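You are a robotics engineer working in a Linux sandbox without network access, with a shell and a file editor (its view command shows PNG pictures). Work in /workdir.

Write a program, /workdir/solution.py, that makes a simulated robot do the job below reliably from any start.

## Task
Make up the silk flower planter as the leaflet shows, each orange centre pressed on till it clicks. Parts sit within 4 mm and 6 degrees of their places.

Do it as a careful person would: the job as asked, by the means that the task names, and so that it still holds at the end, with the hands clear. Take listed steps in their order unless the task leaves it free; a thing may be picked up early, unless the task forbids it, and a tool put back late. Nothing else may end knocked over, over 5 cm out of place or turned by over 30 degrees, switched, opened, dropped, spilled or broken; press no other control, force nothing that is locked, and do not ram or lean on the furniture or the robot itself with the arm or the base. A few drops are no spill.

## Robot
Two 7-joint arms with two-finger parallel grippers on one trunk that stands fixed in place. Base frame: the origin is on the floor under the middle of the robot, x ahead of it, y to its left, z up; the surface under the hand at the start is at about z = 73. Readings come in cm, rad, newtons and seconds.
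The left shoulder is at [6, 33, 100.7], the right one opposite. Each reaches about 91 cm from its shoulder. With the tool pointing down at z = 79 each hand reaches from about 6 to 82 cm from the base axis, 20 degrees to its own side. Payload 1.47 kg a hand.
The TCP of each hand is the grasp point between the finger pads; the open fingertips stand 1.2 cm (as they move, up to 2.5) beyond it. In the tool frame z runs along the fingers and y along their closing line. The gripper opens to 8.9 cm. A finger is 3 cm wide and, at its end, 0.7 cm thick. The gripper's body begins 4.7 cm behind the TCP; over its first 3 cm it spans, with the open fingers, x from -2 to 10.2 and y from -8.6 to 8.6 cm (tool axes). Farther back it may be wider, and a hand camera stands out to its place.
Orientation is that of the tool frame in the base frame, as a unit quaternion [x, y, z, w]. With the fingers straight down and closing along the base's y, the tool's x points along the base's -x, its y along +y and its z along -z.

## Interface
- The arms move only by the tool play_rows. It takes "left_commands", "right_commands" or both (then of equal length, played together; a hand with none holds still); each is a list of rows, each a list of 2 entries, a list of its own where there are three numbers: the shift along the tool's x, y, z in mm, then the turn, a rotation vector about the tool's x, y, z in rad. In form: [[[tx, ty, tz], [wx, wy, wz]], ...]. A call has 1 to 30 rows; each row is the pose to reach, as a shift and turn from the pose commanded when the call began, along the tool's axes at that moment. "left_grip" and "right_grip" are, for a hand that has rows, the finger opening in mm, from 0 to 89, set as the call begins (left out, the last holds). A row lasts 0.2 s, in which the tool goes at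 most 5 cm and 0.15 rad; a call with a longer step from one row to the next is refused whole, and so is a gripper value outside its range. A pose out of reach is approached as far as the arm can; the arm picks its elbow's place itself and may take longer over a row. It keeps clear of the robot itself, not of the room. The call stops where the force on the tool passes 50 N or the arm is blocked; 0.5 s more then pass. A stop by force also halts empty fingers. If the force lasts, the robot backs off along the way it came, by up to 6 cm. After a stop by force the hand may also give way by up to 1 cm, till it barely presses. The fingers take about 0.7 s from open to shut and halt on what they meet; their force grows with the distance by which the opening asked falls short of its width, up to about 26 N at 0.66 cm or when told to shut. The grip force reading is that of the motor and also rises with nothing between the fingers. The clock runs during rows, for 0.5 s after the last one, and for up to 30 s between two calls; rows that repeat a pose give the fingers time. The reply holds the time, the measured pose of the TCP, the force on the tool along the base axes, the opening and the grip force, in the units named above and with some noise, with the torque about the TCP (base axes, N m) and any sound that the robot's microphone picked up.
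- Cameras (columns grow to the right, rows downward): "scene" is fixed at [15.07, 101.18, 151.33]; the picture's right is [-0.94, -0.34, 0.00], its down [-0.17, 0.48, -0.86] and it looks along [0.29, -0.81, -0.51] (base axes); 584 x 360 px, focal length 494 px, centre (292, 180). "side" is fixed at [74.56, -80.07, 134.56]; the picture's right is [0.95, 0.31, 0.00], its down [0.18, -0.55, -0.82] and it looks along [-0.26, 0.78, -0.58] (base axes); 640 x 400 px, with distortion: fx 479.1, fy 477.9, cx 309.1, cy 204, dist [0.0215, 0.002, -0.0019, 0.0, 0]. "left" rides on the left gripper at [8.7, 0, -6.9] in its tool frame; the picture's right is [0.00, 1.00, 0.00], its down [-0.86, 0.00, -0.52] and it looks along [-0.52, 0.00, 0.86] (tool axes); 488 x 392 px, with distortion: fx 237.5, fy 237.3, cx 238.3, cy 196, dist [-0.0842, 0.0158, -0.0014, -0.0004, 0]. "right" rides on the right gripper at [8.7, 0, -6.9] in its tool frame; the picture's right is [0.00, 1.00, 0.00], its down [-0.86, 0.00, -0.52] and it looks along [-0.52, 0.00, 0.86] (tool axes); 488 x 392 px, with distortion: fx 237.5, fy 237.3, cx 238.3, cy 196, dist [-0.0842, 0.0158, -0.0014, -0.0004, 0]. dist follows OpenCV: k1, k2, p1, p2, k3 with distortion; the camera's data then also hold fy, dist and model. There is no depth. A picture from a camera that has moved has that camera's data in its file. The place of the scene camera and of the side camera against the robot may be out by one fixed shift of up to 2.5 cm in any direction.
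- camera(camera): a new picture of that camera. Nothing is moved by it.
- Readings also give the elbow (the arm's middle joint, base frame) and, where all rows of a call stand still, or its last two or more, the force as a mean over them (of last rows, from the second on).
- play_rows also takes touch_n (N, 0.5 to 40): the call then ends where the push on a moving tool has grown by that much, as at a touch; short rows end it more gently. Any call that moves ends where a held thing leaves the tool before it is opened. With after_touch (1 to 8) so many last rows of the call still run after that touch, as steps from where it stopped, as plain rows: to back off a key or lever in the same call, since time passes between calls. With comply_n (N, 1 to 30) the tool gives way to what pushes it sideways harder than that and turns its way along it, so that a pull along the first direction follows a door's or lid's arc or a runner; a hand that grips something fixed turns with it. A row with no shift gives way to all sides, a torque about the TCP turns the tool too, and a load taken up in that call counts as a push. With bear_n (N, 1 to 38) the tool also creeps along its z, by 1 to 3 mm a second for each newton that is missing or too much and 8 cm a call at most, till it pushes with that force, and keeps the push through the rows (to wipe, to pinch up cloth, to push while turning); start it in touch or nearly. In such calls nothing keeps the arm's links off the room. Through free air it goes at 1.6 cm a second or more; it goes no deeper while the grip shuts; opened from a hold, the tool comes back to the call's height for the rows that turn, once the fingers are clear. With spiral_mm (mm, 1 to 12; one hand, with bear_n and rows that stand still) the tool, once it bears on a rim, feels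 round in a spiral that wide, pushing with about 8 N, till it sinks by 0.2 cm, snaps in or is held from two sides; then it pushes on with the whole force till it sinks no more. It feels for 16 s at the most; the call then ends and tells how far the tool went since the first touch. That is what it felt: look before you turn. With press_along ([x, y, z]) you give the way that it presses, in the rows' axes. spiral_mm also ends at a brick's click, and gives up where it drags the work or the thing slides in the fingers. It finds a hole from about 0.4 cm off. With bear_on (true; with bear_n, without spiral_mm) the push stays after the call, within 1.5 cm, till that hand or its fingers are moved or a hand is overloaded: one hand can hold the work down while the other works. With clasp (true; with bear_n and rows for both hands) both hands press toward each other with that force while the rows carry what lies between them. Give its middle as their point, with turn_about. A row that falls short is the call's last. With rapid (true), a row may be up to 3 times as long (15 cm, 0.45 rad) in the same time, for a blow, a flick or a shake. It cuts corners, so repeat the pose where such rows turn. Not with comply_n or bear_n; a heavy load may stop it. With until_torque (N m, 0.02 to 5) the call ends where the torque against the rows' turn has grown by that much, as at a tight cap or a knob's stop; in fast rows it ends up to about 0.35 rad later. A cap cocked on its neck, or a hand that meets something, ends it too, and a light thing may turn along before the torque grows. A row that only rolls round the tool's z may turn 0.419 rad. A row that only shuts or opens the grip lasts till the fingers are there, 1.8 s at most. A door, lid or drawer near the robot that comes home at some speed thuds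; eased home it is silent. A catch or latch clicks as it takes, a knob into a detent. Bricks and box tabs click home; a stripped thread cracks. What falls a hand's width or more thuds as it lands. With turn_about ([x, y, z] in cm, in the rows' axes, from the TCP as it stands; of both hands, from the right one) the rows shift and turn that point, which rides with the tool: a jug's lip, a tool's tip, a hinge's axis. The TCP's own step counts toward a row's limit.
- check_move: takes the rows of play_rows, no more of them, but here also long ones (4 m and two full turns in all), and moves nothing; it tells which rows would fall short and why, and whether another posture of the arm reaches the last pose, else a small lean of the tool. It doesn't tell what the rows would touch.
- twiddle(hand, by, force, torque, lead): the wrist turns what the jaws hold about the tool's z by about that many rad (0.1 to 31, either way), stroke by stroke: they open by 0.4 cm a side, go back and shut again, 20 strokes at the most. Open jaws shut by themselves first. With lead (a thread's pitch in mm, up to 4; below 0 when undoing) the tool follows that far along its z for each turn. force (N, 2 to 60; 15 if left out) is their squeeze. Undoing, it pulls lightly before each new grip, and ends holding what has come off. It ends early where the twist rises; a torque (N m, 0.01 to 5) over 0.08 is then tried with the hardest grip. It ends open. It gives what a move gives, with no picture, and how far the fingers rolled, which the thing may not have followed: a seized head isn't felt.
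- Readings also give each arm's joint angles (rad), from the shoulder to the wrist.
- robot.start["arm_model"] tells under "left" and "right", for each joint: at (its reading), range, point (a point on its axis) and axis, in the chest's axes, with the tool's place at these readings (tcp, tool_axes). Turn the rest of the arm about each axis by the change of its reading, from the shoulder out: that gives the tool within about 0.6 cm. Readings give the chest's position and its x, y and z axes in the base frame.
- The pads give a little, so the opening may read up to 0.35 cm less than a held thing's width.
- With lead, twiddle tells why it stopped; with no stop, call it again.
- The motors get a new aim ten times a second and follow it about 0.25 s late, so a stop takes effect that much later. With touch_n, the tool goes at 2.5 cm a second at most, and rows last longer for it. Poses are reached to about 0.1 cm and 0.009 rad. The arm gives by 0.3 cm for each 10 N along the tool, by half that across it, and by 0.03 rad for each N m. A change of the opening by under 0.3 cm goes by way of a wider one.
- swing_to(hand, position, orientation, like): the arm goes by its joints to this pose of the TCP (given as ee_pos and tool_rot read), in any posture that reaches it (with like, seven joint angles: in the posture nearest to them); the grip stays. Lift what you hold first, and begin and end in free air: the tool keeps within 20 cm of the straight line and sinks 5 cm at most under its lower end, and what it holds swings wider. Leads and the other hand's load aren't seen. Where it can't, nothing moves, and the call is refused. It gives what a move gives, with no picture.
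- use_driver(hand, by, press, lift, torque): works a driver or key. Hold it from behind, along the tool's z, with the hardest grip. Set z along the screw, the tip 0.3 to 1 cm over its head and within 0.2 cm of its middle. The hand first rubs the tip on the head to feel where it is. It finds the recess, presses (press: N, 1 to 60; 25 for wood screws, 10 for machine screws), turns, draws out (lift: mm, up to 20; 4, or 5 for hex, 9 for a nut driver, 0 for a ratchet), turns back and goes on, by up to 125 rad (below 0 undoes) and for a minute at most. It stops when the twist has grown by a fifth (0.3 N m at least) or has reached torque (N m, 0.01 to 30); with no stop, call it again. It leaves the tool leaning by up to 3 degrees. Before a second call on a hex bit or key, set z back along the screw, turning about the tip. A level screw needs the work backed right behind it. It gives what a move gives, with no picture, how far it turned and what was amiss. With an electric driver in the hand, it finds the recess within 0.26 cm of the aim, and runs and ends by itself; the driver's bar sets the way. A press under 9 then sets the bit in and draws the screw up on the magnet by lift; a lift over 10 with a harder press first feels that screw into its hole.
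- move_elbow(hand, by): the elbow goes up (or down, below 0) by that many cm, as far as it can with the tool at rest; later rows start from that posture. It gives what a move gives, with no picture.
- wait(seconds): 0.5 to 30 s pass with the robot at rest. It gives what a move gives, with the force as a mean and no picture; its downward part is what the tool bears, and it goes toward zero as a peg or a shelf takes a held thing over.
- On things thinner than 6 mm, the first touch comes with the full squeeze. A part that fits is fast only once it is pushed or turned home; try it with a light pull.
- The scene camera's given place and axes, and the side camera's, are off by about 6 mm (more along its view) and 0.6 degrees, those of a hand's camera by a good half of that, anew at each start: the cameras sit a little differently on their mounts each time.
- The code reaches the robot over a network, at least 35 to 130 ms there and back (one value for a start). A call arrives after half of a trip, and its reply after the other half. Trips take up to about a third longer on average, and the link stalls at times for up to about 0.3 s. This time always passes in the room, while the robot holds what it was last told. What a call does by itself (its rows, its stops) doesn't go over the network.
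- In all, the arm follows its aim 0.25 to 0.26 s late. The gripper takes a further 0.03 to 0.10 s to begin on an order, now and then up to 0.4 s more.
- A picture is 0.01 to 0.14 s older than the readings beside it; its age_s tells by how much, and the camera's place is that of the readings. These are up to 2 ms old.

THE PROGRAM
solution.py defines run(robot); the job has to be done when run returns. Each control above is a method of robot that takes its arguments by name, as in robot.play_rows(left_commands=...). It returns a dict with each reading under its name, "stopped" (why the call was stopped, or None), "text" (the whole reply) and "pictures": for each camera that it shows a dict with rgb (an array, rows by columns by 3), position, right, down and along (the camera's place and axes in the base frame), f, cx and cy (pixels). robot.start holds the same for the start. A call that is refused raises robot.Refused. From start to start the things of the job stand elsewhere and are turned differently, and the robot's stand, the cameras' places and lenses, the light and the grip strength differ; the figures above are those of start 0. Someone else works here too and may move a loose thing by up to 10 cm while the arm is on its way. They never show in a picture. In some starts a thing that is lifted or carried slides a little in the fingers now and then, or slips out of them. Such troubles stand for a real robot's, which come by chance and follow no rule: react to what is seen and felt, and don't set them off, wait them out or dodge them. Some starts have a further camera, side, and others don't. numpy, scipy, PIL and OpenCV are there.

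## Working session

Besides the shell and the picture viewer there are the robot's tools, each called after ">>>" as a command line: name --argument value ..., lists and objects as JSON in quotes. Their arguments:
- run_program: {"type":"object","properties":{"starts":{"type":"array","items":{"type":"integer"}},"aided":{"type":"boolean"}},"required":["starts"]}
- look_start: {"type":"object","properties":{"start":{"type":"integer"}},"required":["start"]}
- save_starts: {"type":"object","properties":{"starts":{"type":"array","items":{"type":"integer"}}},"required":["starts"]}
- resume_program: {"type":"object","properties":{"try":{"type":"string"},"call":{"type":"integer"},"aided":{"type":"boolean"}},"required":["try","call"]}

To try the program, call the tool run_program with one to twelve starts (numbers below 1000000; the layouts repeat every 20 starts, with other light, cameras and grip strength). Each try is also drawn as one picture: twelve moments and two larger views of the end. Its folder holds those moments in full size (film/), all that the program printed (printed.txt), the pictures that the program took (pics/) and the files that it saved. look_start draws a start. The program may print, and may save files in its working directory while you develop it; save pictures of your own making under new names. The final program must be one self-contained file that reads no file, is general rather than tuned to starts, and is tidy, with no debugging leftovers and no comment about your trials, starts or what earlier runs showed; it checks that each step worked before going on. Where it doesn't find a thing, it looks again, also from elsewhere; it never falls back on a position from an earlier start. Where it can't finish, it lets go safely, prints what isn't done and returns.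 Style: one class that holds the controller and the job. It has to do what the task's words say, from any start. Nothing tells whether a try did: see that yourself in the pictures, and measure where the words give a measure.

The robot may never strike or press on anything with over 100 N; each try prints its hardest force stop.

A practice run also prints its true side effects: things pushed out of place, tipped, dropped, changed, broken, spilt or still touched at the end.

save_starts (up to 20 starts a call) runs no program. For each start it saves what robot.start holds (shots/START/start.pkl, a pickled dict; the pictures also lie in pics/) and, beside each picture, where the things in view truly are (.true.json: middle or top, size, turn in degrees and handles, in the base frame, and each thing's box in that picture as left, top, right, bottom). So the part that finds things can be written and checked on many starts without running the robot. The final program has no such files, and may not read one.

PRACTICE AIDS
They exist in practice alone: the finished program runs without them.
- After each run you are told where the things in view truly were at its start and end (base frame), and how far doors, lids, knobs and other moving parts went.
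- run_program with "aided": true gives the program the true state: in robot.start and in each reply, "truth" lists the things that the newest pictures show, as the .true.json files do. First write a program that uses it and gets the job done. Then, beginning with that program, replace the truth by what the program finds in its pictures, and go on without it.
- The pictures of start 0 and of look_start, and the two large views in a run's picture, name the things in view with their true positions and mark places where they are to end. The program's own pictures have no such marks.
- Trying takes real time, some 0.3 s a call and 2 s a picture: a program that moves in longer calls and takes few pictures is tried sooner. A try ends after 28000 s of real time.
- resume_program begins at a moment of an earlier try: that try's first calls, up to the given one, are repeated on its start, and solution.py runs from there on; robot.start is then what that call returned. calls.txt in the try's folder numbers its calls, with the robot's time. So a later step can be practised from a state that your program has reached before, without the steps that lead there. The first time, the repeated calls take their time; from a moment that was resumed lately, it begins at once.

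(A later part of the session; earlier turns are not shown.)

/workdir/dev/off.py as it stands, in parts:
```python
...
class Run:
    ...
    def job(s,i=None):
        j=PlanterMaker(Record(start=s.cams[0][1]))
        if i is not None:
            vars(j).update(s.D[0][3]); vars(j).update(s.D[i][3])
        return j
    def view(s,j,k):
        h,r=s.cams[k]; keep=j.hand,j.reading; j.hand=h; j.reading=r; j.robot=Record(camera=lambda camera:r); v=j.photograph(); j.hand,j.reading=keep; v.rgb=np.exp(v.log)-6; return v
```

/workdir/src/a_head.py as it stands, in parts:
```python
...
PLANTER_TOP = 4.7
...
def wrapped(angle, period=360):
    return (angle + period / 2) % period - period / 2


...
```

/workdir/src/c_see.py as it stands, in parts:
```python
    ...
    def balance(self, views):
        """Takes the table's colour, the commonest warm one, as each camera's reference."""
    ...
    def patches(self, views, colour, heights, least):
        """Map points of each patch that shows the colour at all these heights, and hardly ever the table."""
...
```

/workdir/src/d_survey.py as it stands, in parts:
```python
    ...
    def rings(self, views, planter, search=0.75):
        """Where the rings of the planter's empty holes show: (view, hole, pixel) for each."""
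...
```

```bash
cd /workdir && cat src/e_plan.py
```

```text
    # ---------------------------------------------------------------- planning

    def bulks(self, without=()):
        """The room that the planter, the rack and the parts take, as sets of corner points."""
        bulks = [self.planter.at + block(4.2, 12.5, 0, 4.8) @ spin(self.planter.yaw).T]
        bulks += [] if self.rack is None else [self.rack]
        skipped = [id(part) for part in without] + ([id(self.held.part)] if self.held else [])
        return bulks + [part.at + KINDS[part.kind].bulk @ part.axes.T for part in self.parts if id(part) not in skipped]

    def footprints(self, bulks):
        """Height map of these bulks."""
        heights = np.zeros(MAP_SHAPE, np.float32)
        for bulk in sorted(bulks, key=lambda points: points[:, 2].max()):
            corners = np.rint(16 * (bulk[:, 1::-1] - MAP_ORIGIN[::-1]) / MAP_CELL).astype(np.int32)
            cv2.fillConvexPoly(heights, cv2.convexHull(corners), bulk[:, 2].max() - self.table, shift=4)
        return heights

    @staticmethod
    def widened(heights, margin):
        size = 2 * round(margin / MAP_CELL) + 1
        return cv2.dilate(heights, cv2.getStructuringElement(cv2.MORPH_ELLIPSE, (size, size)))

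    def terrain(self, without=(), extra=()):
        """Height maps of all that stands on the table, grown by each of the margins."""
        heights = np.maximum(self.clutter, self.footprints(self.bulks(without) + list(extra)))
        return [self.table + self.widened(heights + (heights > 0) * np.float32(margin / 2), margin) for margin in MARGINS]

    @staticmethod
    def shortfall(terrain, poses, opening, room, load=None):
        """How far each pose would have to rise for the gripper and its load to keep this much room."""
        points, fingers = gripper_points(opening)
        if load is not None:
            points, fingers = np.vstack([points, load]), np.r_[fingers, np.ones(len(load), bool)]
        world = poses[:, None, :3] + points @ tool_axes(poses[:, 3:]).transpose(0, 2, 1)
        index = cells(world)
        return np.max(np.where(fingers, terrain[room][index], terrain[room + 1][index] + 0.3) - world[..., 2], axis=1)

    def best_pose(self, hand, poses, terrain, openings, lift, costs=0.0):
        """The roomiest and easiest of the poses, as (cost, pose); the hand must also reach lift above it."""
        poses = self.wound(hand, np.asarray(poses, float))
        costs = costs + abs(poses[:, 3] - 20 * SIDE[hand]) / 150
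        able = self.within_reach(hand, poses) & self.within_reach(hand, raised(poses, lift))
        poses, costs = poses[able], costs[able]
        if not len(poses):
            return np.inf, None
        costs += 0.6 * np.maximum(self.stretch(hand, raised(poses, lift)) - REACH + 2, 0)
        for room, penalty in enumerate((np.inf, 2.5, 1.0)):
            tight = np.max([self.shortfall(terrain, poses, opening, room) for opening in openings], axis=0) > 0
            costs[tight] += penalty
        return costs.min(), poses[costs.argmin()]

    @staticmethod
    def grips(kind):
        """The ways to hold an upright part: by either hand at many pitches, a long part also by its ends.

        Each tells where the foot lies in the tool's frame, and the part's yaw against the hand's.
        """
        form = KINDS[kind]
        flat = form.hold - form.low < 1.0
        holds = [(form.width, form.width + form.gap, 0)]
        if kind in LENGTHS:
            holds.append((LENGTHS[kind], min(LENGTHS[kind] + 1.4, FULL_OPENING), 90))
        grips = []
        for (width, opening, turn), pitch, hand in product(holds, PITCHES, SIDE):
            between_wings = kind == "leaf" and not turn
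            if between_wings and abs(pitch) > 16:
                continue
            aside = np.clip(pitch / 25, -0.8, 0.8) * (flat and not between_wings)
            cos, sin = np.cos(np.radians(pitch)), np.sin(np.radians(pitch))
            depth = (form.hold - form.low - (1.5 - abs(aside)) * abs(sin)) / cos
            foot = np.array([aside + form.hold * sin, 0, fingertip(width) - depth + form.hold * cos])
            cost = abs(pitch) / (4 if between_wings else 8 if flat else 14) + turn / 30
            grips.append(Record(hand=hand, pitch=pitch, turn=turn, width=width, opening=opening, foot=foot, cost=cost))
        return grips

    @staticmethod
    def poses_for(grip, at, yaw=None):
        """The poses that put a gripped part's foot at this place, the part lying along the yaw if one is given."""
        yaws = np.arange(0, 360, 10) if yaw is None else yaw - grip.turn + np.array([0, 180])
        angles = np.array([(turn, grip.pitch, 0) for turn in yaws], float)
        return np.c_[at - tool_axes(angles) @ grip.foot, angles]

    def grasp(self, part, grip, terrain):
        """The best pose for taking a part with this grip, as (cost, pose)."""
        poses = self.poses_for(grip, part.at, bearing(part.axes[:, 0]) if part.kind in LENGTHS else None)
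        return self.best_pose(grip.hand, poses, terrain, (grip.width, grip.opening), 3.5, grip.cost)

    def setting(self, kind, grip, hole, terrain):
        """The best pose in which a part that is held so is let go at this hole, as (cost, pose)."""
        form = KINDS[kind]
        at = np.r_[self.hole(hole)[:2], self.table + form.seat + form.drop]
        poses = self.poses_for(grip, at, self.planter.yaw + 90 if kind in LENGTHS else None)
        lift = self.entry(kind) - at[2] + 3.5
        return self.best_pose(grip.hand, poses, terrain, (grip.width, min(grip.width + 0.8, FULL_OPENING)), lift)

    def entry(self, kind):
        """Height at which a part's foot meets the hole or the stem that takes it."""
        return self.table + (PLANTER_TOP if kind in ("bow", "stem") else STEM_TOP)

    def built(self, hole):
        return [part for part in self.parts if part.hole == hole]

    def choose(self, kind, holes):
        """Picks the next hole, the hardest first, with the part and the grip that suit it best.

        A plan that is not direct only brings the part to a better place for taking it.
        """
        grips = self.grips(kind)
        loose = [part for part in self.parts if part.kind == kind and not part.hole]
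        taking = []
        for part in loose:
            terrain = self.terrain([part])
            taking.append([self.grasp(part, grip, terrain)[0] + 0.3 * (grip.hand != self.hand) for grip in grips])
        plans = []
        for hole in holes:
            terrain = self.terrain(self.built(hole))
            giving = [self.setting(kind, grip, hole, terrain)[0] for grip in grips]
            detour = np.inf if kind == "stem" else min(give + grip.cost for give, grip in zip(giving, grips)) + 6
            options = [Record(cost=take + min(give, detour), part=part, grip=grip, hole=hole, direct=give <= detour)
                       for part, costs in zip(loose, taking) if part.colour == hole or part.colour not in FLOWERS
                       for grip, take, give in zip(grips, costs, giving)]
            plans.append(min(options, key=lambda plan: plan.cost))
        possible = [plan for plan in plans if np.isfinite(plan.cost)]
        if not possible:
            raise RuntimeError(f"no way was found to take a {kind} to its place")
        return max(possible, key=lambda plan: (plan.direct, plan.cost))

    def route(self, goal, opening=None):
        """Corners of a way to the goal: up, over the obstacles as low as is safe, and down."""
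        hand, start = self.hand, self.pose[self.hand]
        terrain = [np.maximum(heights, self.table + 2.0) for heights in self.terrain()]
        load = None
        if self.held:
            load = self.held.foot + KINDS[self.held.part.kind].bulk @ self.held.axes.T
        openings = {self.opening(), opening or self.opening()}
        ways = []
        for pulls in ((0, 0), (0, 8), (8, 0), (8, 8), (16, 16), (26, 26)):
            bends = [pose + np.r_[pull * heading(bearing(SHOULDER[hand] - pose[:3])), 0, 0, 0] for pose, pull in zip((start, goal), pulls)]
            way = [start]
            for corner in bends + [goal]:
                count = np.ceil(np.linalg.norm((corner - way[-1]) * [1, 1, 0, 0.2, 0.2, 0.2]) / 1.0)
                way += list(np.linspace(way[-1], corner, int(count) + 1)[1:])
            way = np.array(way + [goal] * (len(way) == 1))
            need = way[:, 2] + np.max([self.shortfall(terrain, way, min(size, FULL_OPENING), 2, load) for size in openings], axis=0)
            need = ndimage.maximum_filter1d(need, 3) + 0.6
            need[[0, -1]] = np.maximum(need[[0, -1]], [start[2], goal[2]])
            way[:, 2] = self.arch(need)
            over = max(self.stretch(hand, way).max() - REACH - 0.5, 0)
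            ways.append((20 * over + way[:, 2].max() + 0.25 * sum(pulls), way))
        way = min(ways, key=lambda entry: entry[0])[1]
        if self.stretch(hand, way).max() > REACH + 0.8:
            raise RuntimeError(f"the {hand} arm has no way to {goal[:3].round()}")
        bent = np.linalg.norm(np.diff(way, 2, axis=0), axis=1) > 1e-4
        return [way[0], *way[1:-1][bent], way[-1], goal]

    @staticmethod
    def arch(heights):
        """The lowest concave line that keeps above these heights."""
        index = np.arange(len(heights))
        corners = [0]
        while corners[-1] < index[-1]:
            last = corners[-1]
            corners.append(last + 1 + np.argmax((heights[last + 1:] - heights[last]) / (index[last + 1:] - last) + 1e-9 * index[last + 1:]))
        return np.interp(index, corners, heights[corners])

    @staticmethod
    def in_sight(point, eye, terrain):
        line = np.linspace(point, eye, 50)[1:]
        return np.all(terrain[1][cells(line)] < line[:, 2] + 0.3)

    def vantage(self, hand, point, yaw, distance, terrain, opening=FULL_OPENING, pitch=0):
        """A pose from which the hand's camera sees the point, looking about along this yaw."""
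        poses, costs = [], []
        for turn in (0, 15, -15, 30, -30, 50, -50, 75, -75, 110, -110, 180):
            for lean in (28, 16, 4, 40):
                for extra in (0, 5, 12):
                    ray = np.sin(np.radians(lean)) * heading(yaw + turn) - np.cos(np.radians(lean)) * UP
                    if not self.in_sight(point, point - distance * ray, terrain):
                        continue
                    for tilt in (lean - 28, lean - 18, lean - 8):
                        angles = (yaw + turn, tilt, 0)
                        poses.append(np.r_[point - (distance + extra) * ray - tool_axes(angles) @ CAMERA, angles])
                        costs.append(abs(turn) / 30 + abs(lean - 24) / 25 + extra / 4 + abs(tilt - pitch) / 40)
        if not poses:
            return None
        return self.best_pose(hand, poses, terrain, (opening,), 1.0, np.array(costs))[1]
```

```bash
cd /workdir && cat src/f_job.py; cat build.py; cat dev/dbg.py dev/off.py dev/rec.py
```

```text
    # ---------------------------------------------------------------- handling

    def inspect(self, part, grip, yaw):
        """Looks at a part from near by and notes where it is. Returns whether it was there."""
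        form = KINDS[part.kind]
        tall = part.kind == "stem"
        opening = max(grip.opening, 5.0)
        pose = self.vantage(self.hand, part.at + form.level * UP, yaw + 45 * SIDE[self.hand] * tall, 17 + 4 * tall,
                            self.terrain([part]), opening, grip.pitch)
        if pose is None:
            log('  NO VANTAGE')  #D
            return True
        self.travel(pose, opening)
        seen = self.measure(part, [self.photograph()])
        log('  inspect', part.kind, (seen.at - part.at).round(2), round(wrapped(bearing(seen.axes[:, 0]) - bearing(part.axes[:, 0])), 1), round(seen.overlap, 2))  #D
        if seen.overlap < 0.5:
            return False
        part.at, part.axes = seen.at, seen.axes
        return True

    def refind(self, part):
        """Looks for a part that is no longer where it was, in ever wider circles."""
        views = []
        last = part.at.copy()
        for reach, yaws in ((0, (20, 90, 170)), (14, (0, 90, 180, 270))):
            for yaw in yaws:
                point = np.r_[(last + reach * heading(yaw))[:2], self.table + 5]
                self.use("left" if point[1] > 8 else "right" if point[1] < -8 else self.hand)
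                pose = self.vantage(self.hand, point, yaw * SIDE[self.hand], 27, self.terrain([part]))
                if pose is not None:
                    self.travel(pose, FULL_OPENING)
                    views.append(self.photograph())
            known, self.parts = self.parts, [other for other in self.parts if other is not part]
            found = self.candidates(views, part.kind, part.colour)
            found = [new for new in found if all(np.linalg.norm((new.at - other.at)[:2]) > 1.5 for other in self.parts)]
            self.parts = known
            log('  REFIND', part.kind, last.round(1), [(p.at.round(1).tolist(), round(float(p.overlap), 2)) for p in found])  #D
            dump('refind', job=self, part=part, n=len(views))  #D
            if found and found[0].overlap > 0.6:
                part.at, part.axes = found[0].at, found[0].axes
                return
        raise RuntimeError(f"the {part.colour} {part.kind} was lost")

    def pick(self, part, grip):
        """Takes a part up. Returns False if it has to be planned for anew."""
        form = KINDS[part.kind]
        self.use(grip.hand)
        terrain = self.terrain([part])
        if not self.inspect(part, grip, self.grasp(part, grip, terrain)[1][3]):
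            self.refind(part)
            return False
        cost, pose = self.grasp(part, grip, terrain)
        if not np.isfinite(cost):
            return False
        log('  grasp', pose.round(1), round(cost, 1))  #D
        above = raised(pose, form.bulk[:, 2].max() - form.low + 1.0)
        self.travel(above, grip.opening)
        self.settle(above)
        there = self.slide(pose, 0.35, touch=5)
        if there and self.in_sight(part.at + form.level * UP, pose[:3] + tool_axes(pose[3:]) @ CAMERA, terrain):
            seen = self.measure(part, [self.photograph()], 0.5)
            there = seen.overlap > 0.3 and np.linalg.norm(seen.at - part.at) < 0.6
            log('  at grasp', ((seen.at - part.at) @ spin(pose[3])).round(2), round(seen.overlap, 2), 'err', ((self.tool(self.hand)[0] - pose[:3]) @ spin(pose[3])).round(2))  #D
        if not there:
            self.slide(above)
            self.refind(part)
            return False
        self.set_fingers(0)
        if abs(self.opening() - grip.width) > 0.35:
            log('  BAD WIDTH', self.opening())  #D
            self.set_fingers(grip.opening)
            self.slide(above)
            return False
        at, axes = self.tool(self.hand)
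        self.held = Record(**vars(grip), part=part, axes=tool_axes(pose[3:]).T @ part.axes)
        self.held.foot = (part.at - at) @ axes * [1, 0, 1]
        self.peek('closed')  #D
        self.slide(raised(pose, 3.0), 0.8)
        return self.holding()

    def peek(self, tag, view=None):  #D
        at, axes = self.tool(self.hand); part = self.held.part  #D
        copy = Record(**{**vars(part), "at": at + axes @ self.held.foot, "axes": axes @ self.held.axes})  #D
        parts, self.parts = self.parts, [p for p in self.parts if p is not part]  #D
        view = view or self.photograph(); seen = self.measure(copy, [view], 0.6); self.parts = parts  #D
        log('  peek', tag, part.kind, ((seen.at - copy.at) @ spin(self.pose[self.hand][3])).round(2), round(wrapped(bearing(seen.axes[:, 0]) - bearing(copy.axes[:, 0])), 1), round(seen.overlap, 2), 'w', self.opening())  #D
        dump(tag, part=part, held=self.held, copy=copy, job=self)  #D

    def holding(self):
        """Whether the part is still in the fingers; if not, it is looked for."""
        part = self.held.part
        if self.gripping():
            return True
        log('  DROPPED', part.kind, self.foot().round(1))  #D
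        part.at = np.r_[self.foot()[:2], self.table]
        self.held = None
        self.refind(part)
        return False

    def foot(self):
        """Where the held part's foot is."""
        at, axes = self.tool(self.hand)
        return at + axes @ self.held.foot

    def let_go(self, hole=None):
        """Opens the fingers and lifts them clear of the part."""
        held = self.held
        part, form = held.part, KINDS[held.part.kind]
        part.at, part.axes, part.hole = self.foot(), spin(self.pose[self.hand][3] + held.turn), hole
        part.at[2] = self.table + (form.seat if hole else 0)
        self.held = None
        self.set_fingers(min(held.width + 0.8, FULL_OPENING))
        top = max(self.entry(part.kind) - part.at[2] if hole else 0, form.bulk[:, 2].max())
        self.slide(raised(self.pose[self.hand], top - form.low + 1.0), 1.0)

    def flowers(self):
        """The room that the finished flowers take."""
        return [np.r_[self.hole(name)[:2], self.table] + revolved((3.0, 0), (3.0, 16.3)) for name in FLOWERS]

    def set_down(self):
        """Stands the held part on a roomy spot near the planter, best where both hands reach it."""
        held = self.held
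        form = KINDS[held.part.kind]
        terrain = self.terrain(extra=self.flowers())
        room = ndimage.distance_transform_edt(self.bare & (terrain[0] <= self.table + 0.01)) * MAP_CELL
        spots = np.array([(x, y, self.table) for x in np.arange(24, self.planter.at[0], 1.5) for y in np.arange(-39, 40, 1.5)])
        spots = spots[room[cells(spots)] > np.linalg.norm(form.bulk[:, :2], axis=1).max() + 0.5]
        spots = spots[np.linalg.norm(spots - held.part.at, axis=1) > 4]
        worth = np.minimum(room[cells(spots)], 7.0) - 0.1 * np.linalg.norm(spots[:, :2] - [self.planter.at[0] - 16, 0], axis=1)
        plain = [grip for grip in self.grips(held.part.kind) if not grip.turn and not grip.pitch]
        options = []
        for index in np.argsort(-worth)[:120:2]:
            poses = self.poses_for(held, spots[index] + 0.1 * UP)
            cost, pose = self.best_pose(self.hand, poses, terrain, (held.width, held.opening), 3.5)
            if np.isfinite(cost):
                part = Record(kind=held.part.kind, at=spots[index], axes=spin(pose[3] + held.turn))
                options.append((cost - worth[index] + sum(min(self.grasp(part, grip, terrain)[0], 6) for grip in plain), pose))
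        if not options:
            raise RuntimeError(f"there is no room to set the {held.part.kind} down")
        pose = min(options, key=lambda option: option[0])[1]
        log('  set down', pose.round(1))  #D
        self.travel(raised(pose, 1.2))
        if self.holding():
            self.peek('down')  #D
            self.slide(raised(pose, -0.5), 0.1, touch=2.5)
            self.let_go()

    def feel_in(self, kind, pose, target):
        """Lowers the held part onto its hole or stem till it is home at the pose. Returns whether it got there.

        Each touch short of that is a miss, and the lower it came on the chamfer, the nearer was the opening.
        """
        form = KINDS[kind]
        rest = self.table + form.seat + form.drop
        grid = np.stack(np.meshgrid(*[np.arange(-0.9, 0.91, 0.025)] * 2, indexing="ij"), -1)
        across = grid @ spin(pose[3])[:2, :2]
        prior = np.exp(-np.hypot(across[..., 0] / 0.16, across[..., 1] / 0.11))
        catch = 0.08 if kind in ("bow", "stem") else 0.15
        level, misses = self.entry(kind), []
        self.heard = ""
        for _ in range(24):
            belief = prior.copy()
            if misses:
                off = np.array([np.linalg.norm(grid - miss[:2], axis=-1) for miss in misses])
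                rims = np.array(misses)[:, 2, None, None] + np.maximum(0.35 - off, 0)
                belief *= np.prod(1 - 0.85 * np.exp(-(off / catch) ** 4), axis=0)
                belief *= np.prod(0.05 + np.exp(-0.5 * ((rims - rims.mean(0)) / 0.06) ** 2), axis=0)
            shift = grid[np.unravel_index(ndimage.gaussian_filter(belief, 0.7 * catch / 0.025).argmax(), belief.shape)]
            trial = pose + np.r_[shift, 0, 0, 0, 0]
            self.settle(raised(trial, level - rest + 0.5))
            self.slide(raised(trial, -0.3 * (not form.drop)), 0.12, touch=5)
            foot = self.foot()
            if kind == "centre" and "snap" not in self.heard and foot[2] < level - 0.3:
                self.slide(raised(trial, -0.6), 0.06, touch=12)
                log('  push', round(foot[2] - rest, 2), round(self.foot()[2] - rest, 2), self.heard)  #D
                foot = self.foot()
            log('  probe', shift.round(2), 'foot', (foot - target)[:2].round(2), 'over seat', round(foot[2] - rest, 2), 'over entry', round(foot[2] - self.entry(kind), 2), self.heard)  #D
            if not self.gripping():
                return False
            if ("snap" in self.heard) if kind == "centre" else foot[2] < rest + 0.25:
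                return True
            if len(misses) in (0, 5):  #D
                self.peek('miss')  #D
            miss = np.r_[(foot - target)[:2], foot[2]]
            if foot[2] < level - 0.8:
                prior = np.exp(-np.linalg.norm(grid - miss[:2], axis=-1) / 0.12)
                catch, level, misses = 0.08, foot[2], []
            misses.append(miss)
            self.slide(raised(self.pose[self.hand], 0.5))
        self.slide(raised(trial, self.entry(kind) - rest + 1.5), 0.5)
        return False

    def install(self, hole):
        """Puts the held part in its place. Returns whether it sits there."""
        part = self.held.part
        kind, form = part.kind, KINDS[part.kind]
        cost, pose = self.setting(kind, self.held, hole, self.terrain(self.built(hole)))
        if not np.isfinite(cost):
            self.set_down()
            return False
        log('  setting', pose.round(1), round(cost, 1))  #D
        self.travel(raised(pose, self.entry(kind) - self.table - form.seat - form.drop + 3.5))
        if not self.holding():
            return False
        view = self.photograph()
        self.peek('hover', view)  #D
        target = self.hole(hole)
        if kind in ("bow", "stem"):
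            middle, unround = self.round_middle(view, target, 0.6, 1.15, 0.45)
            log('  ring', (middle - target).round(2), round(unround, 2))  #D
            if unround < 0.25:
                pose[:2] += (middle - target)[:2]
                target = middle
        if not self.feel_in(kind, pose, target):
            log('  NOT IN')  #D
            if self.holding():
                self.set_down()
            return False
        self.let_go(hole)
        seen = self.measure(part, [self.photograph()], 0.5)  #D
        log('  after', (seen.at - part.at).round(2), round(wrapped(bearing(seen.axes[:, 0]) - self.planter.yaw - 90, 180), 1), round(seen.overlap, 2))  #D
        dump('after', part=part, job=self)  #D
        truth(self, hole)  #D
        return True

    # ---------------------------------------------------------------- the job

    def clear_the_way(self):
        """Brings forward the parts that the flowers would shut in."""
        stems = [part for part in self.parts if part.kind == "stem"]
        for part in self.parts:
            grips = self.grips(part.kind)
            for _ in range(3 * (not part.hole and part.kind not in ("bow", "stem"))):
                later = self.terrain([part] + stems, self.flowers())
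                if any(self.grasp(part, grip, later)[0] < grip.cost + 3.5 for grip in grips):
                    break
                now = self.terrain([part])
                cost, grip = min(((self.grasp(part, grip, now)[0], grip) for grip in grips), key=lambda way: way[0])
                if cost > min(self.grasp(part, grip, later)[0] for grip in grips) - 1 or not np.isfinite(cost):
                    break
                log('CLEAR', part.kind, part.colour, part.at.round(1), grip.hand, grip.pitch, grip.turn, round(cost, 1))  #D
                if self.pick(part, grip):
                    self.set_down()

    def do_step(self, kind):
        """Puts all parts of a kind in their places."""
        holes = ["bow"] if kind == "bow" else list(FLOWERS)
        for _ in range(16):
            if kind in ("bow", "stem", "leaf"):
                self.clear_the_way()
            plan = self.choose(kind, holes)
            log('PLAN', kind, plan.hole, plan.part.at.round(1), plan.grip.hand, plan.grip.pitch, plan.grip.turn, plan.direct, round(plan.cost, 1))  #D
            if self.pick(plan.part, plan.grip):
                if not plan.direct:
                    self.set_down()
                elif self.install(plan.hole):
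                    holes.remove(plan.hole)
            if not holes:
                return
        raise RuntimeError(f"a {kind} could not be put in its place")

    def make_up(self):
        try:
            self.survey()
            dump('survey', job=self)  #D
            for kind in KINDS:
                self.do_step(kind)
            print("The planter is made up.")
        except RuntimeError as trouble:
            print(f"Not finished: {trouble}.")
        self.travel(REST[self.hand])


def run(robot):
    robot = debug(robot)  #D
    PlanterMaker(robot).make_up()
import sys,glob
src=''.join(open(f).read() for f in sorted(glob.glob('/workdir/src/?_*.py')))
dev=src.replace('import cv2\n',"import sys; sys.path.insert(0, '/workdir/dev')\nfrom dbg import log, dump, truth, debug\nimport cv2\n",1)
final=''.join(l for l in src.splitlines(True) if not l.rstrip().endswith('#D'))
while '\n\n\n    def' in final: final=final.replace('\n\n\n    def','\n\n    def')
open('/workdir/dev/core.py','w').write(dev)
out=final if 'final' in sys.argv else dev
compile(out,'s','exec'); open('/workdir/solution.py','w').write(out); print(len(final.splitlines()),'lines')
import pickle, copy, numpy as np
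from rec import Rec
np.set_printoptions(suppress=True, linewidth=200)
R=None; D=None
def debug(robot):
    global R,D
    R=Rec(robot); D=open('dump.pkl','wb'); return R
def log(*a):
    if R: R.log(*a)
    else: print(*a)
def dump(tag,job=None,**kw):
    if not R: return
    st={k:v for k,v in vars(job).items() if k not in ('robot','clutter','bare','reading') or (tag=='survey' and k in('clutter','bare'))}
    st['reading']={k:v for k,v in job.reading.items() if k!='pictures'}
    pickle.dump((tag,R.n,R.npic,st,kw),D); D.flush()
def truth(job,hole):
    T=R.last_truth
    if not T: return
    h=job.hole(hole)
    log('  TRUE',[(t['name'].replace('flower ','')[:10],np.round(np.array(t['centre'][:2])-h[:2],1).tolist(),round(t['foot_top_z'][0]-73,1),t['yaw'],t['tilt']) for t in T if np.linalg.norm(np.array(t['centre'][:2])-h[:2])<3 and 'planter' not in t['name']])
import sys; sys.path.insert(0,'/workdir/dev')
from pic import *
from core import *
import core,time
np.set_printoptions(suppress=True,precision=2,linewidth=200)
class Run:
    def __init__(s,name):
        s.dir=R(name); s.L=load(s.dir); s.cams=[]; last=next(r for n,nm,kw,r in s.L if 'left_ee_pos' in r)
        for n,nm,kw,r in s.L:
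            if 'left_ee_pos' in r: last=r
            if nm=='camera': s.cams.append((kw['camera'],{**last,**r}))
        s.D=[]
        try:
            with open(s.dir+'/dump.pkl','rb') as f:
                while True: s.D.append(pickle.load(f))
        except (EOFError,FileNotFoundError): pass
    def job(s,i=None):
        j=PlanterMaker(Record(start=s.cams[0][1]))
        if i is not None:
            vars(j).update(s.D[0][3]); vars(j).update(s.D[i][3])
        return j
    def view(s,j,k):
        h,r=s.cams[k]; keep=j.hand,j.reading; j.hand=h; j.reading=r; j.robot=Record(camera=lambda camera:r); v=j.photograph(); j.hand,j.reading=keep; v.rgb=np.exp(v.log)-6; return v
"""development only: records calls and pictures"""
import cv2, pickle, time, numpy as np
class Rec:
    def __init__(s, robot):
        s.r=robot; s.start=robot.start; s.Refused=robot.Refused
        s.f=open('log.txt','w'); s.p=open('rec.pkl','wb'); s.n=0; s.t0=time.time(); s.npic=0; s.last_truth=None
    def log(s,*a):
        print(*a,file=s.f,flush=True)
    def __getattr__(s,name):
        fn=getattr(s.r,name)
        def call(**kw):
            r=fn(**kw); s.n+=1
            if name=='camera':
                s.log(f'  #{s.n} pic{s.npic} {kw["camera"]}'); s.npic+=1; s.last_truth=r.get('truth')
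            elif name=='check_move':
                if 'every row' not in r['text']: s.log(f'  #{s.n} check',r['text'][:300])
            else:
                hs=[h for h in('left','right') if h+'_commands' in kw or kw.get('hand')==h]
                for h in hs:
                    o={k:v for k,v in kw.items() if 'commands' not in k}
                    s.log(f'  #{s.n} t{r["time"]:.0f} {name if name!="play_rows" else ""}{h[0]} n{len(kw.get(h+"_commands",[]))}',r[h+'_ee_pos'],'F',r[h+'_ft_force'],'w',r[h+'_grip_width'],o or '',(r['stopped'] or '').replace("the commanded pose now lies on the row's line, as far along as the tool got",'').replace('the force on the tool changed by as much as was asked','touch')[:160],r.get('heard',''))
            o={k:v for k,v in r.items() if k!='text' or name=='check_move'}
            if o.get('pictures'): o['pictures']={k:{**p,'rgb':cv2.imencode('.jpg',p['rgb'],[cv2.IMWRITE_JPEG_QUALITY,99,cv2.IMWRITE_JPEG_SAMPLING_FACTOR,cv2.IMWRITE_JPEG_SAMPLING_FACTOR_444])[1]} for k,p in o['pictures'].items()}
            pickle.dump((s.n,name,kw,o),s.p); s.p.flush()
            return r
        return call
def load(run):
    out=[]
    with open(run+'/rec.pkl','rb') as f:
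        while True:
            try:
                out.append(pickle.load(f))
                for p in (out[-1][3].get('pictures') or {}).values():
                    if p['rgb'].ndim<3: p['rgb']=cv2.imdecode(p['rgb'],1)
            except EOFError: return out
```

```bash
cd /workdir && ls runs | tail -20; cat dev/pic.py; cat tmp/t6.py; cat tmp/t16.py; cat dev/summ.py; cat runs/014_*224*/log.txt
```

```text
012_start112
012_start134
012_start157
012_start178
012_start21
012_start42
012_start66
012_start87
013_start0
013_start112
013_start157
013_start42
014_start178
014_start203
014_start21
014_start224
014_start245
014_start268
014_start66
014_start87
"""python dev/pic.py RUN ncols zoom x0,y0,x1,y1 pic pic ...  -> tmp/a.png"""
import sys; sys.path.insert(0,'/workdir/dev')
from vis import *; from rec import load
import glob
def pics(run):
    return [r['pictures'][kw['camera']] for n,name,kw,r in load(run) if name=='camera']
def R(s): return sorted(glob.glob(f'/workdir/runs/*{s}'))[-1]
if __name__=='__main__':
    n=int(sys.argv[1]); z=float(sys.argv[2]); b=[int(v) for v in sys.argv[3].split(',')]; ims=[]
    for a in sys.argv[4:]:
        if 'start' in a: P=pics(R(a)); continue
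        im=P[int(a)]['rgb'][b[1]:b[3],b[0]:b[2]]; im=cv2.resize(im,None,fx=z,fy=z,interpolation=cv2.INTER_CUBIC); cv2.putText(im,a,(3,14),0,0.5,(255,255,255)); ims.append(im)
    save('/workdir/tmp/a.png',tile(ims,n).astype(np.float32),0.75)
import sys; sys.path.insert(0,'/workdir/dev')
from data import *
from core import *
import core,time
def job_from(run):
    V,T=survey(run); st=pickle.load(open(run+'/start.pkl','rb'))
    j=PlanterMaker(Record(start=st)); views=[]
    for h,p in V:
        j.hand=h; j.robot=Record(camera=lambda camera:{'pictures':{h:p}}); views.append(j.photograph())
    j.balance(views); j.planter=j.spot_planter(views); j.calibrate(views); ok=j.collect(views); j.carve(views); j.robot=None
    return j,ok
if __name__=='__main__':
  core.log=lambda *a:None
  for run in RUNS[int(sys.argv[1])::2]:
    t=time.time(); j,ok=job_from(run); print(run[-8:],ok,round(time.time()-t),[(p.kind,round(float(p.overlap),2)) for p in j.parts if p.overlap<0.62]); pickle.dump(vars(j),open(run+'/job.pkl','wb'))
import sys; sys.path.insert(0,'/workdir/dev')
from off import *
# rectified hub crops
H={'leaf':1.25,'calyx':1.0,'large':0.8,'small':0.9,'centre':2.4}
ims=[]
for name in sys.argv[2:]:
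    r=Run(name)
    for i,(tag,n,npic,st,kw) in enumerate(r.D):
        if tag in('closed','hover','miss','down') and kw['part'].kind==sys.argv[1]:
            j=r.job(i); v=r.view(j,npic-1); c=kw['copy']; yaw=j.pose[j.hand][3]
            a,b=np.meshgrid(np.arange(-2,2,0.04),np.arange(-2,2,0.04)); P=c.at+H[c.kind]*UP+b[...,None]*heading(yaw)+a[...,None]*heading(yaw+90)
            im=j.sample(v,v.rgb,P); im=255*(np.clip(im,0,None)/np.percentile(im[25:75,25:75],98))**0.7*0.85; im=np.clip(im,0,255); im[50,::4]=255; im[::4,50]=255
            im=np.ascontiguousarray(im); cv2.putText(im,f'{name[-3:]} {npic-1}{tag[0]}',(1,10),0,0.36,(255,255,0)); ims.append(im)
save('tmp/a.png',tile(ims,15))
import sys,re,glob
import numpy as np
def vec(l): return np.array([float(x) for x in re.search(r'\[([^\]]*)\]',l).group(1).split()])
for run in sorted(sum([glob.glob('/workdir/runs/'+a+'*') for a in sys.argv[1:]],[])):
    print('==',run[14:]); L=open(run+'/log.txt').read().split('\n'); blocks=[]; pic=call=''
    for l in L:
        if l.startswith('  #'):
            call=l.split()[0]
            if ' pic' in l: pic=l.split()[1]
            if 'stopped' in l and 'touch' not in l.split('stopped')[1][:45] and blocks: blocks[-1].append(('  STOP '+l[l.index('stopped'):][:150],call,pic))
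            continue
        if l.startswith(('PLAN','CLEAR')): blocks.append([])
        if blocks: blocks[-1].append((l,call,pic))
    for b in blocks:
        notes=[]; closed=None; pr=[l for l,_,_ in b if 'probe' in l]
        for l,c,p in b[1:]:
            t=l.split()
            if not t: continue
            if t[0]=='peek':
                v=vec(l); rest=l.split(']')[1].split(); ya,ov,w=float(rest[0]),float(rest[1]),float(rest[3])
                if t[1]=='closed': closed=v,ya,ov,w
                elif t[1] in('hover','down') and t[2]!='stem' and (np.abs(v-closed[0]).max()>0.2 or abs(ya-closed[1])>2 or abs(w-closed[3])>0.08): notes.append(f'SLID? {p} {(v-closed[0])[:2].round(2)} {ya-closed[1]:.1f} ov {closed[2]}>{ov} w {closed[3]}>{w}')
                if t[1]=='closed' and (np.abs(v).max()>0.25 or abs(ya)>2.5) and t[2]!='stem': notes.append(f'closed {p} {v[:2]} {ya} w{w}')
            elif t[0] in('DROPPED','REFIND','BAD','NOT','NO','STOP') or t[0].isupper() and t[0]!='TRUE': notes.append(c+' '+p+' '+l.strip()[:170])
        if len(pr)>1: notes.append(f'{len(pr)} probes: '+' '.join(re.search(r'foot (\[.*\])',l).group(1).replace('  ',' ')+re.search(r'entry (\S+)',l).group(1) for l in pr[-6:]))
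        if notes: print(b[0][1],b[0][0][:70],'|',' | '.join(notes))
  #1 t4 r n14 [33.93, -54.08, 103.94] F [-0.7, -0.1, -0.5] w 8.89 {'right_grip': 89.0}  
  #2 t5 l n6 [42.33, 34.05, 102.06] F [-0.1, 0.5, 0.8] w 8.88 {'left_grip': 89.0}  
  #3 pic0 left
  #4 t8 l n9 [42.64, 5.91, 102.13] F [0.0, 0.4, -0.2] w 8.88 {'left_grip': 89.0}  
  #5 pic1 left
  #6 t11 l n7 [50.63, -8.13, 102.08] F [-1.0, 0.6, -0.5] w 8.88 {'left_grip': 89.0}  
  #7 pic2 left
  #8 t14 l n10 [52.18, 22.99, 102.08] F [0.9, 0.4, 0.2] w 8.88 {'left_grip': 89.0}  
  #9 pic3 left
  #10 t18 l n9 [32.67, 8.06, 102.09] F [-0.2, -0.4, 0.8] w 8.88 {'left_grip': 89.0}  
  #11 pic4 left
  #12 t22 l n14 [34.03, 54.0, 103.93] F [-1.1, 0.1, 0.9] w 8.88   
```

```bash
cd /workdir && export OMP_NUM_THREADS=1 OPENBLAS_NUM_THREADS=1 && python dev/pic.py 3 1 0,0,488,392 start224 0 1 2 start268 0 1 2 && cat > tmp/t17.py <<'E'
import sys; sys.path.insert(0,'/workdir/dev')
from off import *
for name in sys.argv[1:]:
    r=Run(name); j=r.job(); views=[]
    for k in range(min(5,len(r.cams))):
        views.append(r.view(j,k))
        if k:
            j.balance(views)
            for points in sorted(j.patches(views, "moss", [PLANTER_TOP], max(0.5, len(views) / 6)), key=len, reverse=True)[:2]:
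                middle, sides, angle = cv2.minAreaRect(points.astype(np.float32))
                across = angle if sides[0] < sides[1] else angle + 90
                ways = [Record(at=np.r_[middle, j.table], yaw=wrapped(across + turn)) for turn in (0, 180)]
                print(name,k,np.round(middle,1),np.round(sides,1),round(angle),[len(j.rings(views, way)) for way in ways])
E
python tmp/t17.py start224 start268
```

```text
start224 1 [68.3  2.2] [23.7  7.4] 89 [0, 0]
start224 1 [79.3 -8.4] [7.2 9.1] 86 [0, 0]
start224 2 [68.3  2.2] [23.7  7.4] 89 [0, 1]
start224 2 [79.3 -8.6] [8.3 8.6] 4 [0, 0]
start224 3 [68.3  2.2] [23.8  7.4] 89 [0, 2]
start224 3 [79.2 -7.9] [8.1 9.6] 6 [0, 0]
start224 4 [68.3  2.1] [23.8  7.4] 89 [0, 2]
start224 4 [79. -8.] [8.6 9.5] 5 [0, 0]
start268 1 [65. -4.] [11.5  7. ] 90 [0, 0]
start268 1 [ 62.  -20.2] [3.5 7.4] 34 [0, 0]
start268 2 [ 64.7 -10.3] [24.2  7.3] 88 [0, 2]
start268 2 [ 80.  -16.8] [7.5 7.5] 90 [0, 0]
start268 3 [ 64.8 -10.3] [24.2  7.5] 87 [0, 2]
start268 3 [ 80.  -16.8] [7.5 7.5] 90 [0, 0]
start268 4 [ 64.9 -10.3] [24.1  7.5] 89 [0, 2]
start268 4 [ 79.8 -16.4] [8.2 8. ] 90 [0, 0]
```

View /workdir/tmp/a.png

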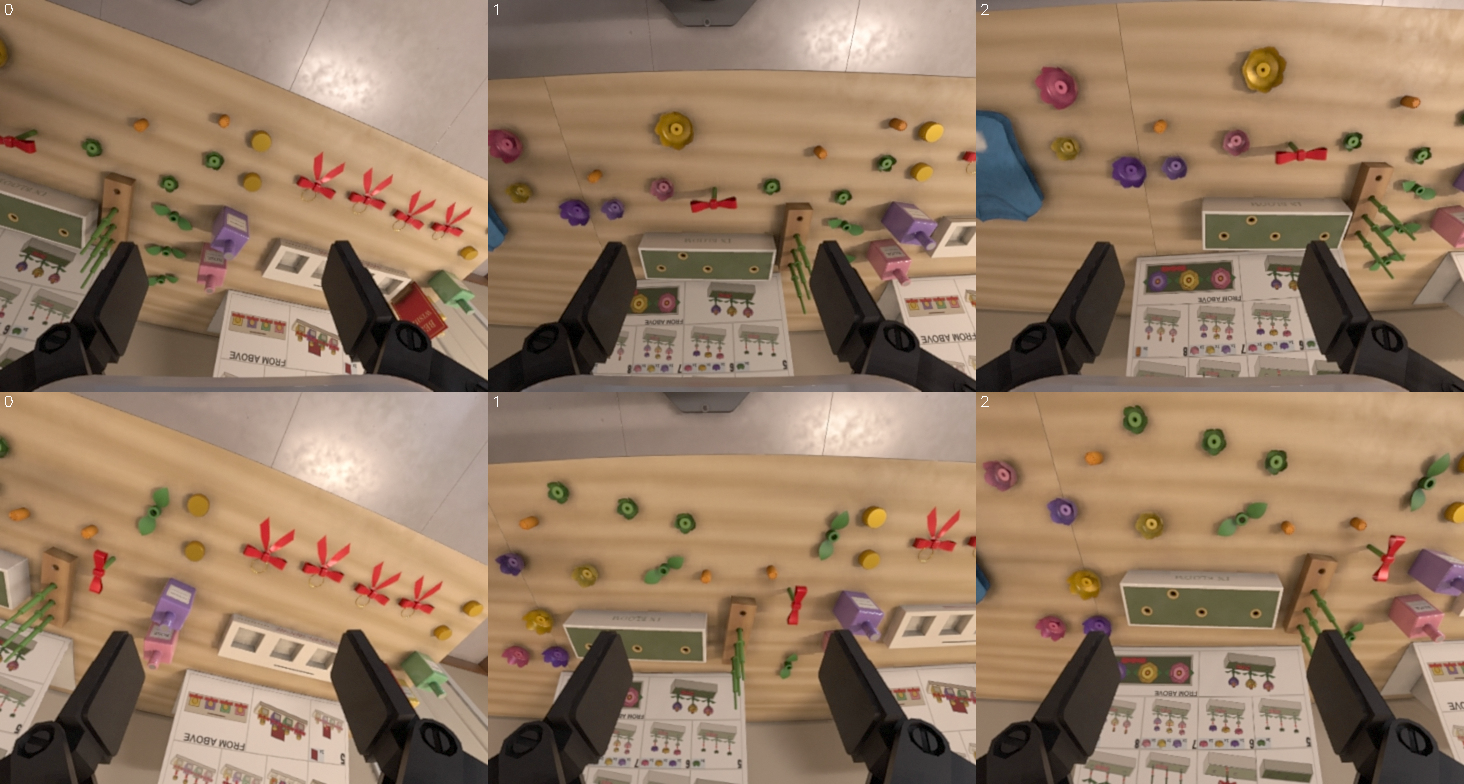

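```bash
cd /workdir && export OMP_NUM_THREADS=1 OPENBLAS_NUM_THREADS=1 && grep -n -B9 -A3 "DROPPED" runs/01[34]_*/log.txt | cut -c1-230 | sed 's/runs\///; s/\/log.txt//' | head -120
```

```text
014_start178-343-  #238 pic72 right
014_start178-344-  at grasp [-0.1   0.04  0.  ] 0.78 err [ 0.03 -0.    0.08]
014_start178-345-  #239 t494 r n1 [41.7, 15.39, 75.75] F [0.2, 0.2, -0.4] w 3.27 {'right_grip': 0.0}  
014_start178-346-  #240 pic73 right
014_start178-347-  peek closed calyx [-0.1   0.14  0.  ] 0.0 0.78 w 3.27
014_start178-348-  #241 t496 r n6 [41.58, 15.37, 78.69] F [-0.1, -1.1, 0.7] w 3.27   
014_start178-349-  setting [ 64.5 -16.6  86.8 -20.    0.    0. ] 0.0
014_start178-350-  #242 t498 r n17 [51.38, 1.71, 85.06] F [2.0, -1.0, 1.1] w 0.01  stopped in row 8 (right hand): the held thing left the tool; the commanded pose is now the measured one 
014_start178-351-  #243 t499 r n3 [51.09, 2.02, 84.9] F [-0.2, -0.1, 0.1] w 0.01   
014_start178:352:  DROPPED calyx [51.   2.  82.1]
014_start178-353-  #244 t501 r n5 [47.08, 3.64, 94.7] F [0.4, -0.7, 0.3] w 8.9 {'right_grip': 89.0}  
014_start178-354-  #245 pic74 right
014_start178-355-  #246 t504 r n12 [50.89, 6.02, 94.94] F [0.1, 0.5, 0.8] w 8.9 {'right_grip': 89.0}  
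--
014_start203-293-  #201 t430 l n7 [40.6, -10.61, 75.58] F [0.0, 0.2, -0.7] w 4.65 {'touch_n': 5}  
014_start203-294-  #202 pic66 left
014_start203-295-  at grasp [-0.07  0.01  0.  ] 0.79 err [ 0.09 -0.02 -0.03]
014_start203-296-  #203 t432 l n1 [40.56, -10.65, 75.63] F [0.0, -0.1, 1.4] w 3.26 {'left_grip': 0.0}  
014_start203-297-  #204 pic67 left
014_start203-298-  peek closed calyx [-0.14 -0.07  0.  ] 0.0 0.75 w 3.26
014_start203-299-  #205 t434 l n6 [40.6, -10.67, 78.46] F [-0.8, -0.1, 1.4] w 3.26   
014_start203-300-  setting [56.   9.6 86.7 20.   0.   0. ] 0.0
014_start203-301-  #206 t437 l n13 [56.11, 9.66, 93.63] F [0.2, 0.1, 0.1] w 1.05   
014_start203:302:  DROPPED calyx [56.   9.7 91. ]
014_start203-303-  REFIND calyx [56.   9.7 73. ] []
014_start203-304-  #207 t441 l n12 [56.16, 30.02, 97.45] F [-0.1, 0.1, 0.4] w 8.88 {'left_grip': 89.0}  
014_start203-305-  #208 pic68 left
--
014_start203-408-  #282 t563 l n3 [55.78, 9.19, 90.22] F [0.9, -0.7, 0.2] w 2.89   
014_start203-409-  #283 t564 l n3 [55.77, 9.2, 90.65] F [0.0, 0.1, -0.4] w 2.89   
014_start203-410-  #284 t567 l n30 [55.75, 9.09, 89.72] F [-0.2, 0.4, 1.4] w 2.89 {'touch_n': 5} stopped in row 13 (left hand): touch;  
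014_start203-411-  probe [-0.45 -0.5 ] foot [-0.46 -0.55] over seat 2.96 over entry -0.44 
014_start203-412-  #285 t568 l n3 [55.74, 9.1, 90.26] F [-0.4, -0.2, 1.2] w 2.89   
014_start203-413-  #286 t570 l n3 [55.75, 9.09, 90.68] F [-0.9, 1.0, -0.9] w 2.89   
014_start203-414-  #287 t573 l n30 [55.84, 9.17, 89.66] F [-0.1, -0.2, 0.6] w 1.09 {'touch_n': 5} stopped in row 13 (left hand): touch;  
014_start203-415-  probe [-0.45 -0.47] foot [-0.35 -0.47] over seat 2.9 over entry -0.5 
014_start203-416-  NOT IN
014_start203:417:  DROPPED calyx [55.7  9.2 87. ]
014_start203-418-  REFIND calyx [55.7  9.2 73. ] []
014_start203-419-  #288 t578 l n20 [55.7, 19.17, 93.33] F [0.2, 0.5, 0.4] w 8.89 {'left_grip': 89.0}  
014_start203-420-  #289 t582 l n17 [55.79, 27.19, 94.94] F [0.5, 0.3, -0.1] w 8.89 {'left_grip': 89.0}  
--
014_start87-362-  #258 t510 l n8 [63.06, 36.32, 74.95] F [0.6, -1.5, -0.2] w 8.9 {'touch_n': 5}  
014_start87-363-  #259 pic64 left
014_start87-364-  at grasp [ 0.09 -0.01  0.  ] 0.76 err [ 0.02 -0.02  0.01]
014_start87-365-  #260 t511 l n1 [63.06, 36.33, 74.98] F [0.2, 0.1, 1.8] w 8.37 {'left_grip': 0.0}  
014_start87-366-  #261 pic65 left
014_start87-367-  peek closed leaf [0.12 0.1  0.  ] 0.6 0.75 w 8.37
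014_start87-368-  #262 t513 l n6 [63.02, 36.27, 77.9] F [0.0, 0.3, 0.4] w 8.37   
014_start87-369-  set down [48.4 15.1 75.1 20.  16.   0. ]
014_start87-370-  #263 t521 l n16 [48.31, 15.09, 76.27] F [0.4, 0.4, 0.2] w 1.65   
014_start87:371:  DROPPED leaf [48.  15.  74.3]
014_start87-372-  #264 t523 l n8 [44.21, 13.54, 94.92] F [0.2, -0.1, 0.1] w 8.88 {'left_grip': 89.0}  
014_start87-373-  #265 pic66 left
014_start87-374-  #266 t526 l n12 [47.9, 10.97, 94.91] F [0.7, 0.0, -0.2] w 8.88 {'left_grip': 89.0}  
```

```bash
cd /workdir && grep -h "TRUE" runs/014_start178/log.txt | tail -4 | cut -c1-400; for r in runs/014_start{21,66,87,178,203,245}; do echo $r; awk '/^PLAN/{k=$2} /peek closed/{w=$NF} /peek hover/{w2=$NF} /probe/{match($0,/over seat [^ ]*/); s=substr($0,RSTART+10,RLENGTH-10); n++} /^  after/{printf "%s:%s/%s(%s>%s) ",substr(k,1,3),s,n,w,w2; n=0} END{print ""}' $r/log.txt; done; ls runs/014_start178 runs/014_start178/* | head -30; ls tries 2>/dev/null | tail -3
```

```text
  TRUE [('stem', [-0.0, -0.1], 1.5, -76.0, 0), ('calyx', [-0.0, -0.1], 11.0, -108.0, 180), ('leaf pair', [-0.0, 0.0], 7.1, 90.0, 0), ('large purp', [0.1, -0.1], 12.1, -115.0, 0), ('small purp', [-0.0, -0.1], 12.9, -42.0, 0)]
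  TRUE [('stem', [0.1, -0.1], 1.5, -76.0, 0), ('calyx', [-0.0, -0.1], 11.0, -108.0, 180), ('leaf pair', [-0.0, 0.0], 7.1, 90.0, 0), ('large purp', [0.1, 0.0], 12.1, -115.0, 0), ('small purp', [-0.0, 0.0], 12.9, -42.0, 0)]
  TRUE [('stem', [0.0, -0.1], 1.5, -98.0, 0), ('calyx', [-0.1, -0.1], 11.1, 47.0, 0), ('leaf pair', [-0.1, 0.0], 7.1, 88.0, 0), ('large yell', [0.0, -0.1], 12.1, 165.0, 0), ('small yell', [-0.1, -0.1], 12.9, -132.0, 0)]
  TRUE [('leaf pair', [0.1, -0.1], 7.1, -91.0, 0), ('large pink', [0.1, -0.1], 12.1, 50.0, 0), ('small pink', [0.1, -0.1], 12.9, 177.0, 0), ('stem', [0.1, -0.1], 1.5, -86.0, 0), ('calyx', [0.1, -0.1], 11.1, -108.0, 0)]
runs/014_start21
bow:-0.0/1(1.59>1.59) ste:0.02/1(0.87>0.87) ste:-0.04/1(0.86>0.86) ste:-0.03/1(0.88>0.88) lea:-0.01/1(2.05>2.05) lea:0.01/1(2.02>2.02) lea:-0.09/16(2.14>1.91) cal:0.01/1(3.22>3.22) cal:0.0/1(3.12>3.12) cal:-0.01/1(3.28>3.28) lar:-0.03/1(5.66>5.66) lar:-0.07/2(5.74>5.74) lar:-0.05/1(5.59>5.59) sma:-0.1/1(3.85>3.85) sma:-0.02/1(4.06>4.06) sma:0.01/1(4.03>4.03) cen:-0.07/1(1.58>1.58) cen:-0.06/1(1.59>1.59) cen:0.01/1(1.56>1.56) 
runs/014_start66
bow:-0.01/1(7.15>7.15) ste:-0.01/1(0.89>0.89) ste:-0.03/1(0.87>0.87) ste:0.01/1(0.89>0.89) lea:0.04/1(1.91>1.86) lea:-0.07/11(1.83>1.83) lea:-0.01/1(1.85>1.85) cal:-0.02/1(3.19>3.19) cal:-0.04/1(3.27>3.27) cal:-0.02/1(3.23>3.23) lar:-0.04/1(5.62>5.62) lar:-0.05/1(5.79>5.79) lar:-0.02/2(5.7>5.7) sma:-0.07/1(3.91>3.91) sma:0.02/1(3.78>3.78) sma:0.02/1(3.96>3.96) cen:-0.03/1(1.59>1.55) cen:-0.07/1(1.6>1.6) cen:-0.04/25(1.55>1.55) 
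runs/014_start87
bow:0.01/1(1.59>1.59) ste:-0.01/1(0.88>0.88) ste:-0.02/1(0.89>0.89) ste:0.0/1(0.89>0.89) lea:0.01/25(1.82>1.82) lea:0.03/1(1.89>1.89) lea:-0.02/1(1.85>1.85) cal:-0.01/1(3.05>3.05) cal:0.01/1(3.28>3.28) cal:-0.01/1(3.22>3.18) lar:-0.05/1(5.6>5.6) lar:-0.03/1(5.78>5.78) lar:-0.05/1(5.5>5.5) sma:0.02/1(4.07>3.87) sma:0.02/1(3.76>3.76) sma:-0.03/1(4.02>4.02) cen:-0.08/1(1.57>1.57) cen:-0.01/1(1.55>1.55) cen:-0.06/1(1.58>1.58) 
runs/014_start178
bow:0.01/1(1.58>1.58) ste:0.0/1(0.87>0.87) ste:0.02/1(0.87>0.87) ste:0.15/1(0.88>0.88) lea:-0.1/9(1.84>1.84) lea:-0.01/1(1.82>1.82) lea:-0.07/1(1.86>1.86) cal:-0.01/1(3.23>3.23) cal:-0.18/5(3.07>3.07) cal:-0.01/1(3.22>3.22) lar:-0.01/1(5.57>5.43) lar:-0.07/1(5.68>5.68) lar:-0.03/1(5.44>5.44) sma:0.01/1(3.81>3.81) sma:0.02/1(3.76>3.76) sma:-0.06/1(3.82>3.82) cen:-0.05/1(1.63>1.63) cen:-0.05/1(1.61>1.61) cen:-0.01/15(1.54>1.54) 
runs/014_start203
bow:-0.02/1(1.6>1.6) ste:-0.01/1(0.91>0.91) ste:0.01/1(0.87>0.87) ste:-0.01/1(0.88>0.88) lea:-0.03/1(1.86>1.86) lea:0.09/1(1.82>1.82) lea:0.02/1(1.85>1.85) cal:-0.03/1(3.16>3.16) 
runs/014_start245
bow:0.01/1(1.57>1.57) ste:0.0/1(0.9>0.9) ste:-0.0/1(0.85>0.85) ste:0.02/1(0.88>0.88) lea:0.01/1(1.69>1.69) lea:0.05/4(1.85>1.74) lea:-0.03/1(1.84>1.84) cal:-0.04/25(2.99>2.99) cal:-0.03/1(3.03>3.03) cal:-0.04/1(3.08>3.08) lar:-0.05/1(5.51>5.51) lar:-0.04/1(5.68>5.68) lar:0.02/1(5.59>5.38) sma:0.07/4(4.06>4.06) sma:-0.03/1(4.0>4.0) sma:0.05/1(4.02>4.02) cen:-0.05/1(1.55>1.55) cen:-0.06/1(1.58>1.58) cen:-0.07/1(1.6>1.6) 
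runs/014_start178/calls.txt
runs/014_start178/dump.pkl
runs/014_start178/film.png
runs/014_start178/log.txt
runs/014_start178/printed.txt
runs/014_start178/rec.pkl
runs/014_start178/solution.py

runs/014_start178:
calls.txt
dump.pkl
film
film.png
log.txt
pics
printed.txt
rec.pkl
solution.py

runs/014_start178/film:
00_0s.png
01_41s.png
02_69s.png
03_127s.png
04_195s.png
05_246s.png
06_350s.png
07_437s.png
08_606s.png
09_835s.png
```

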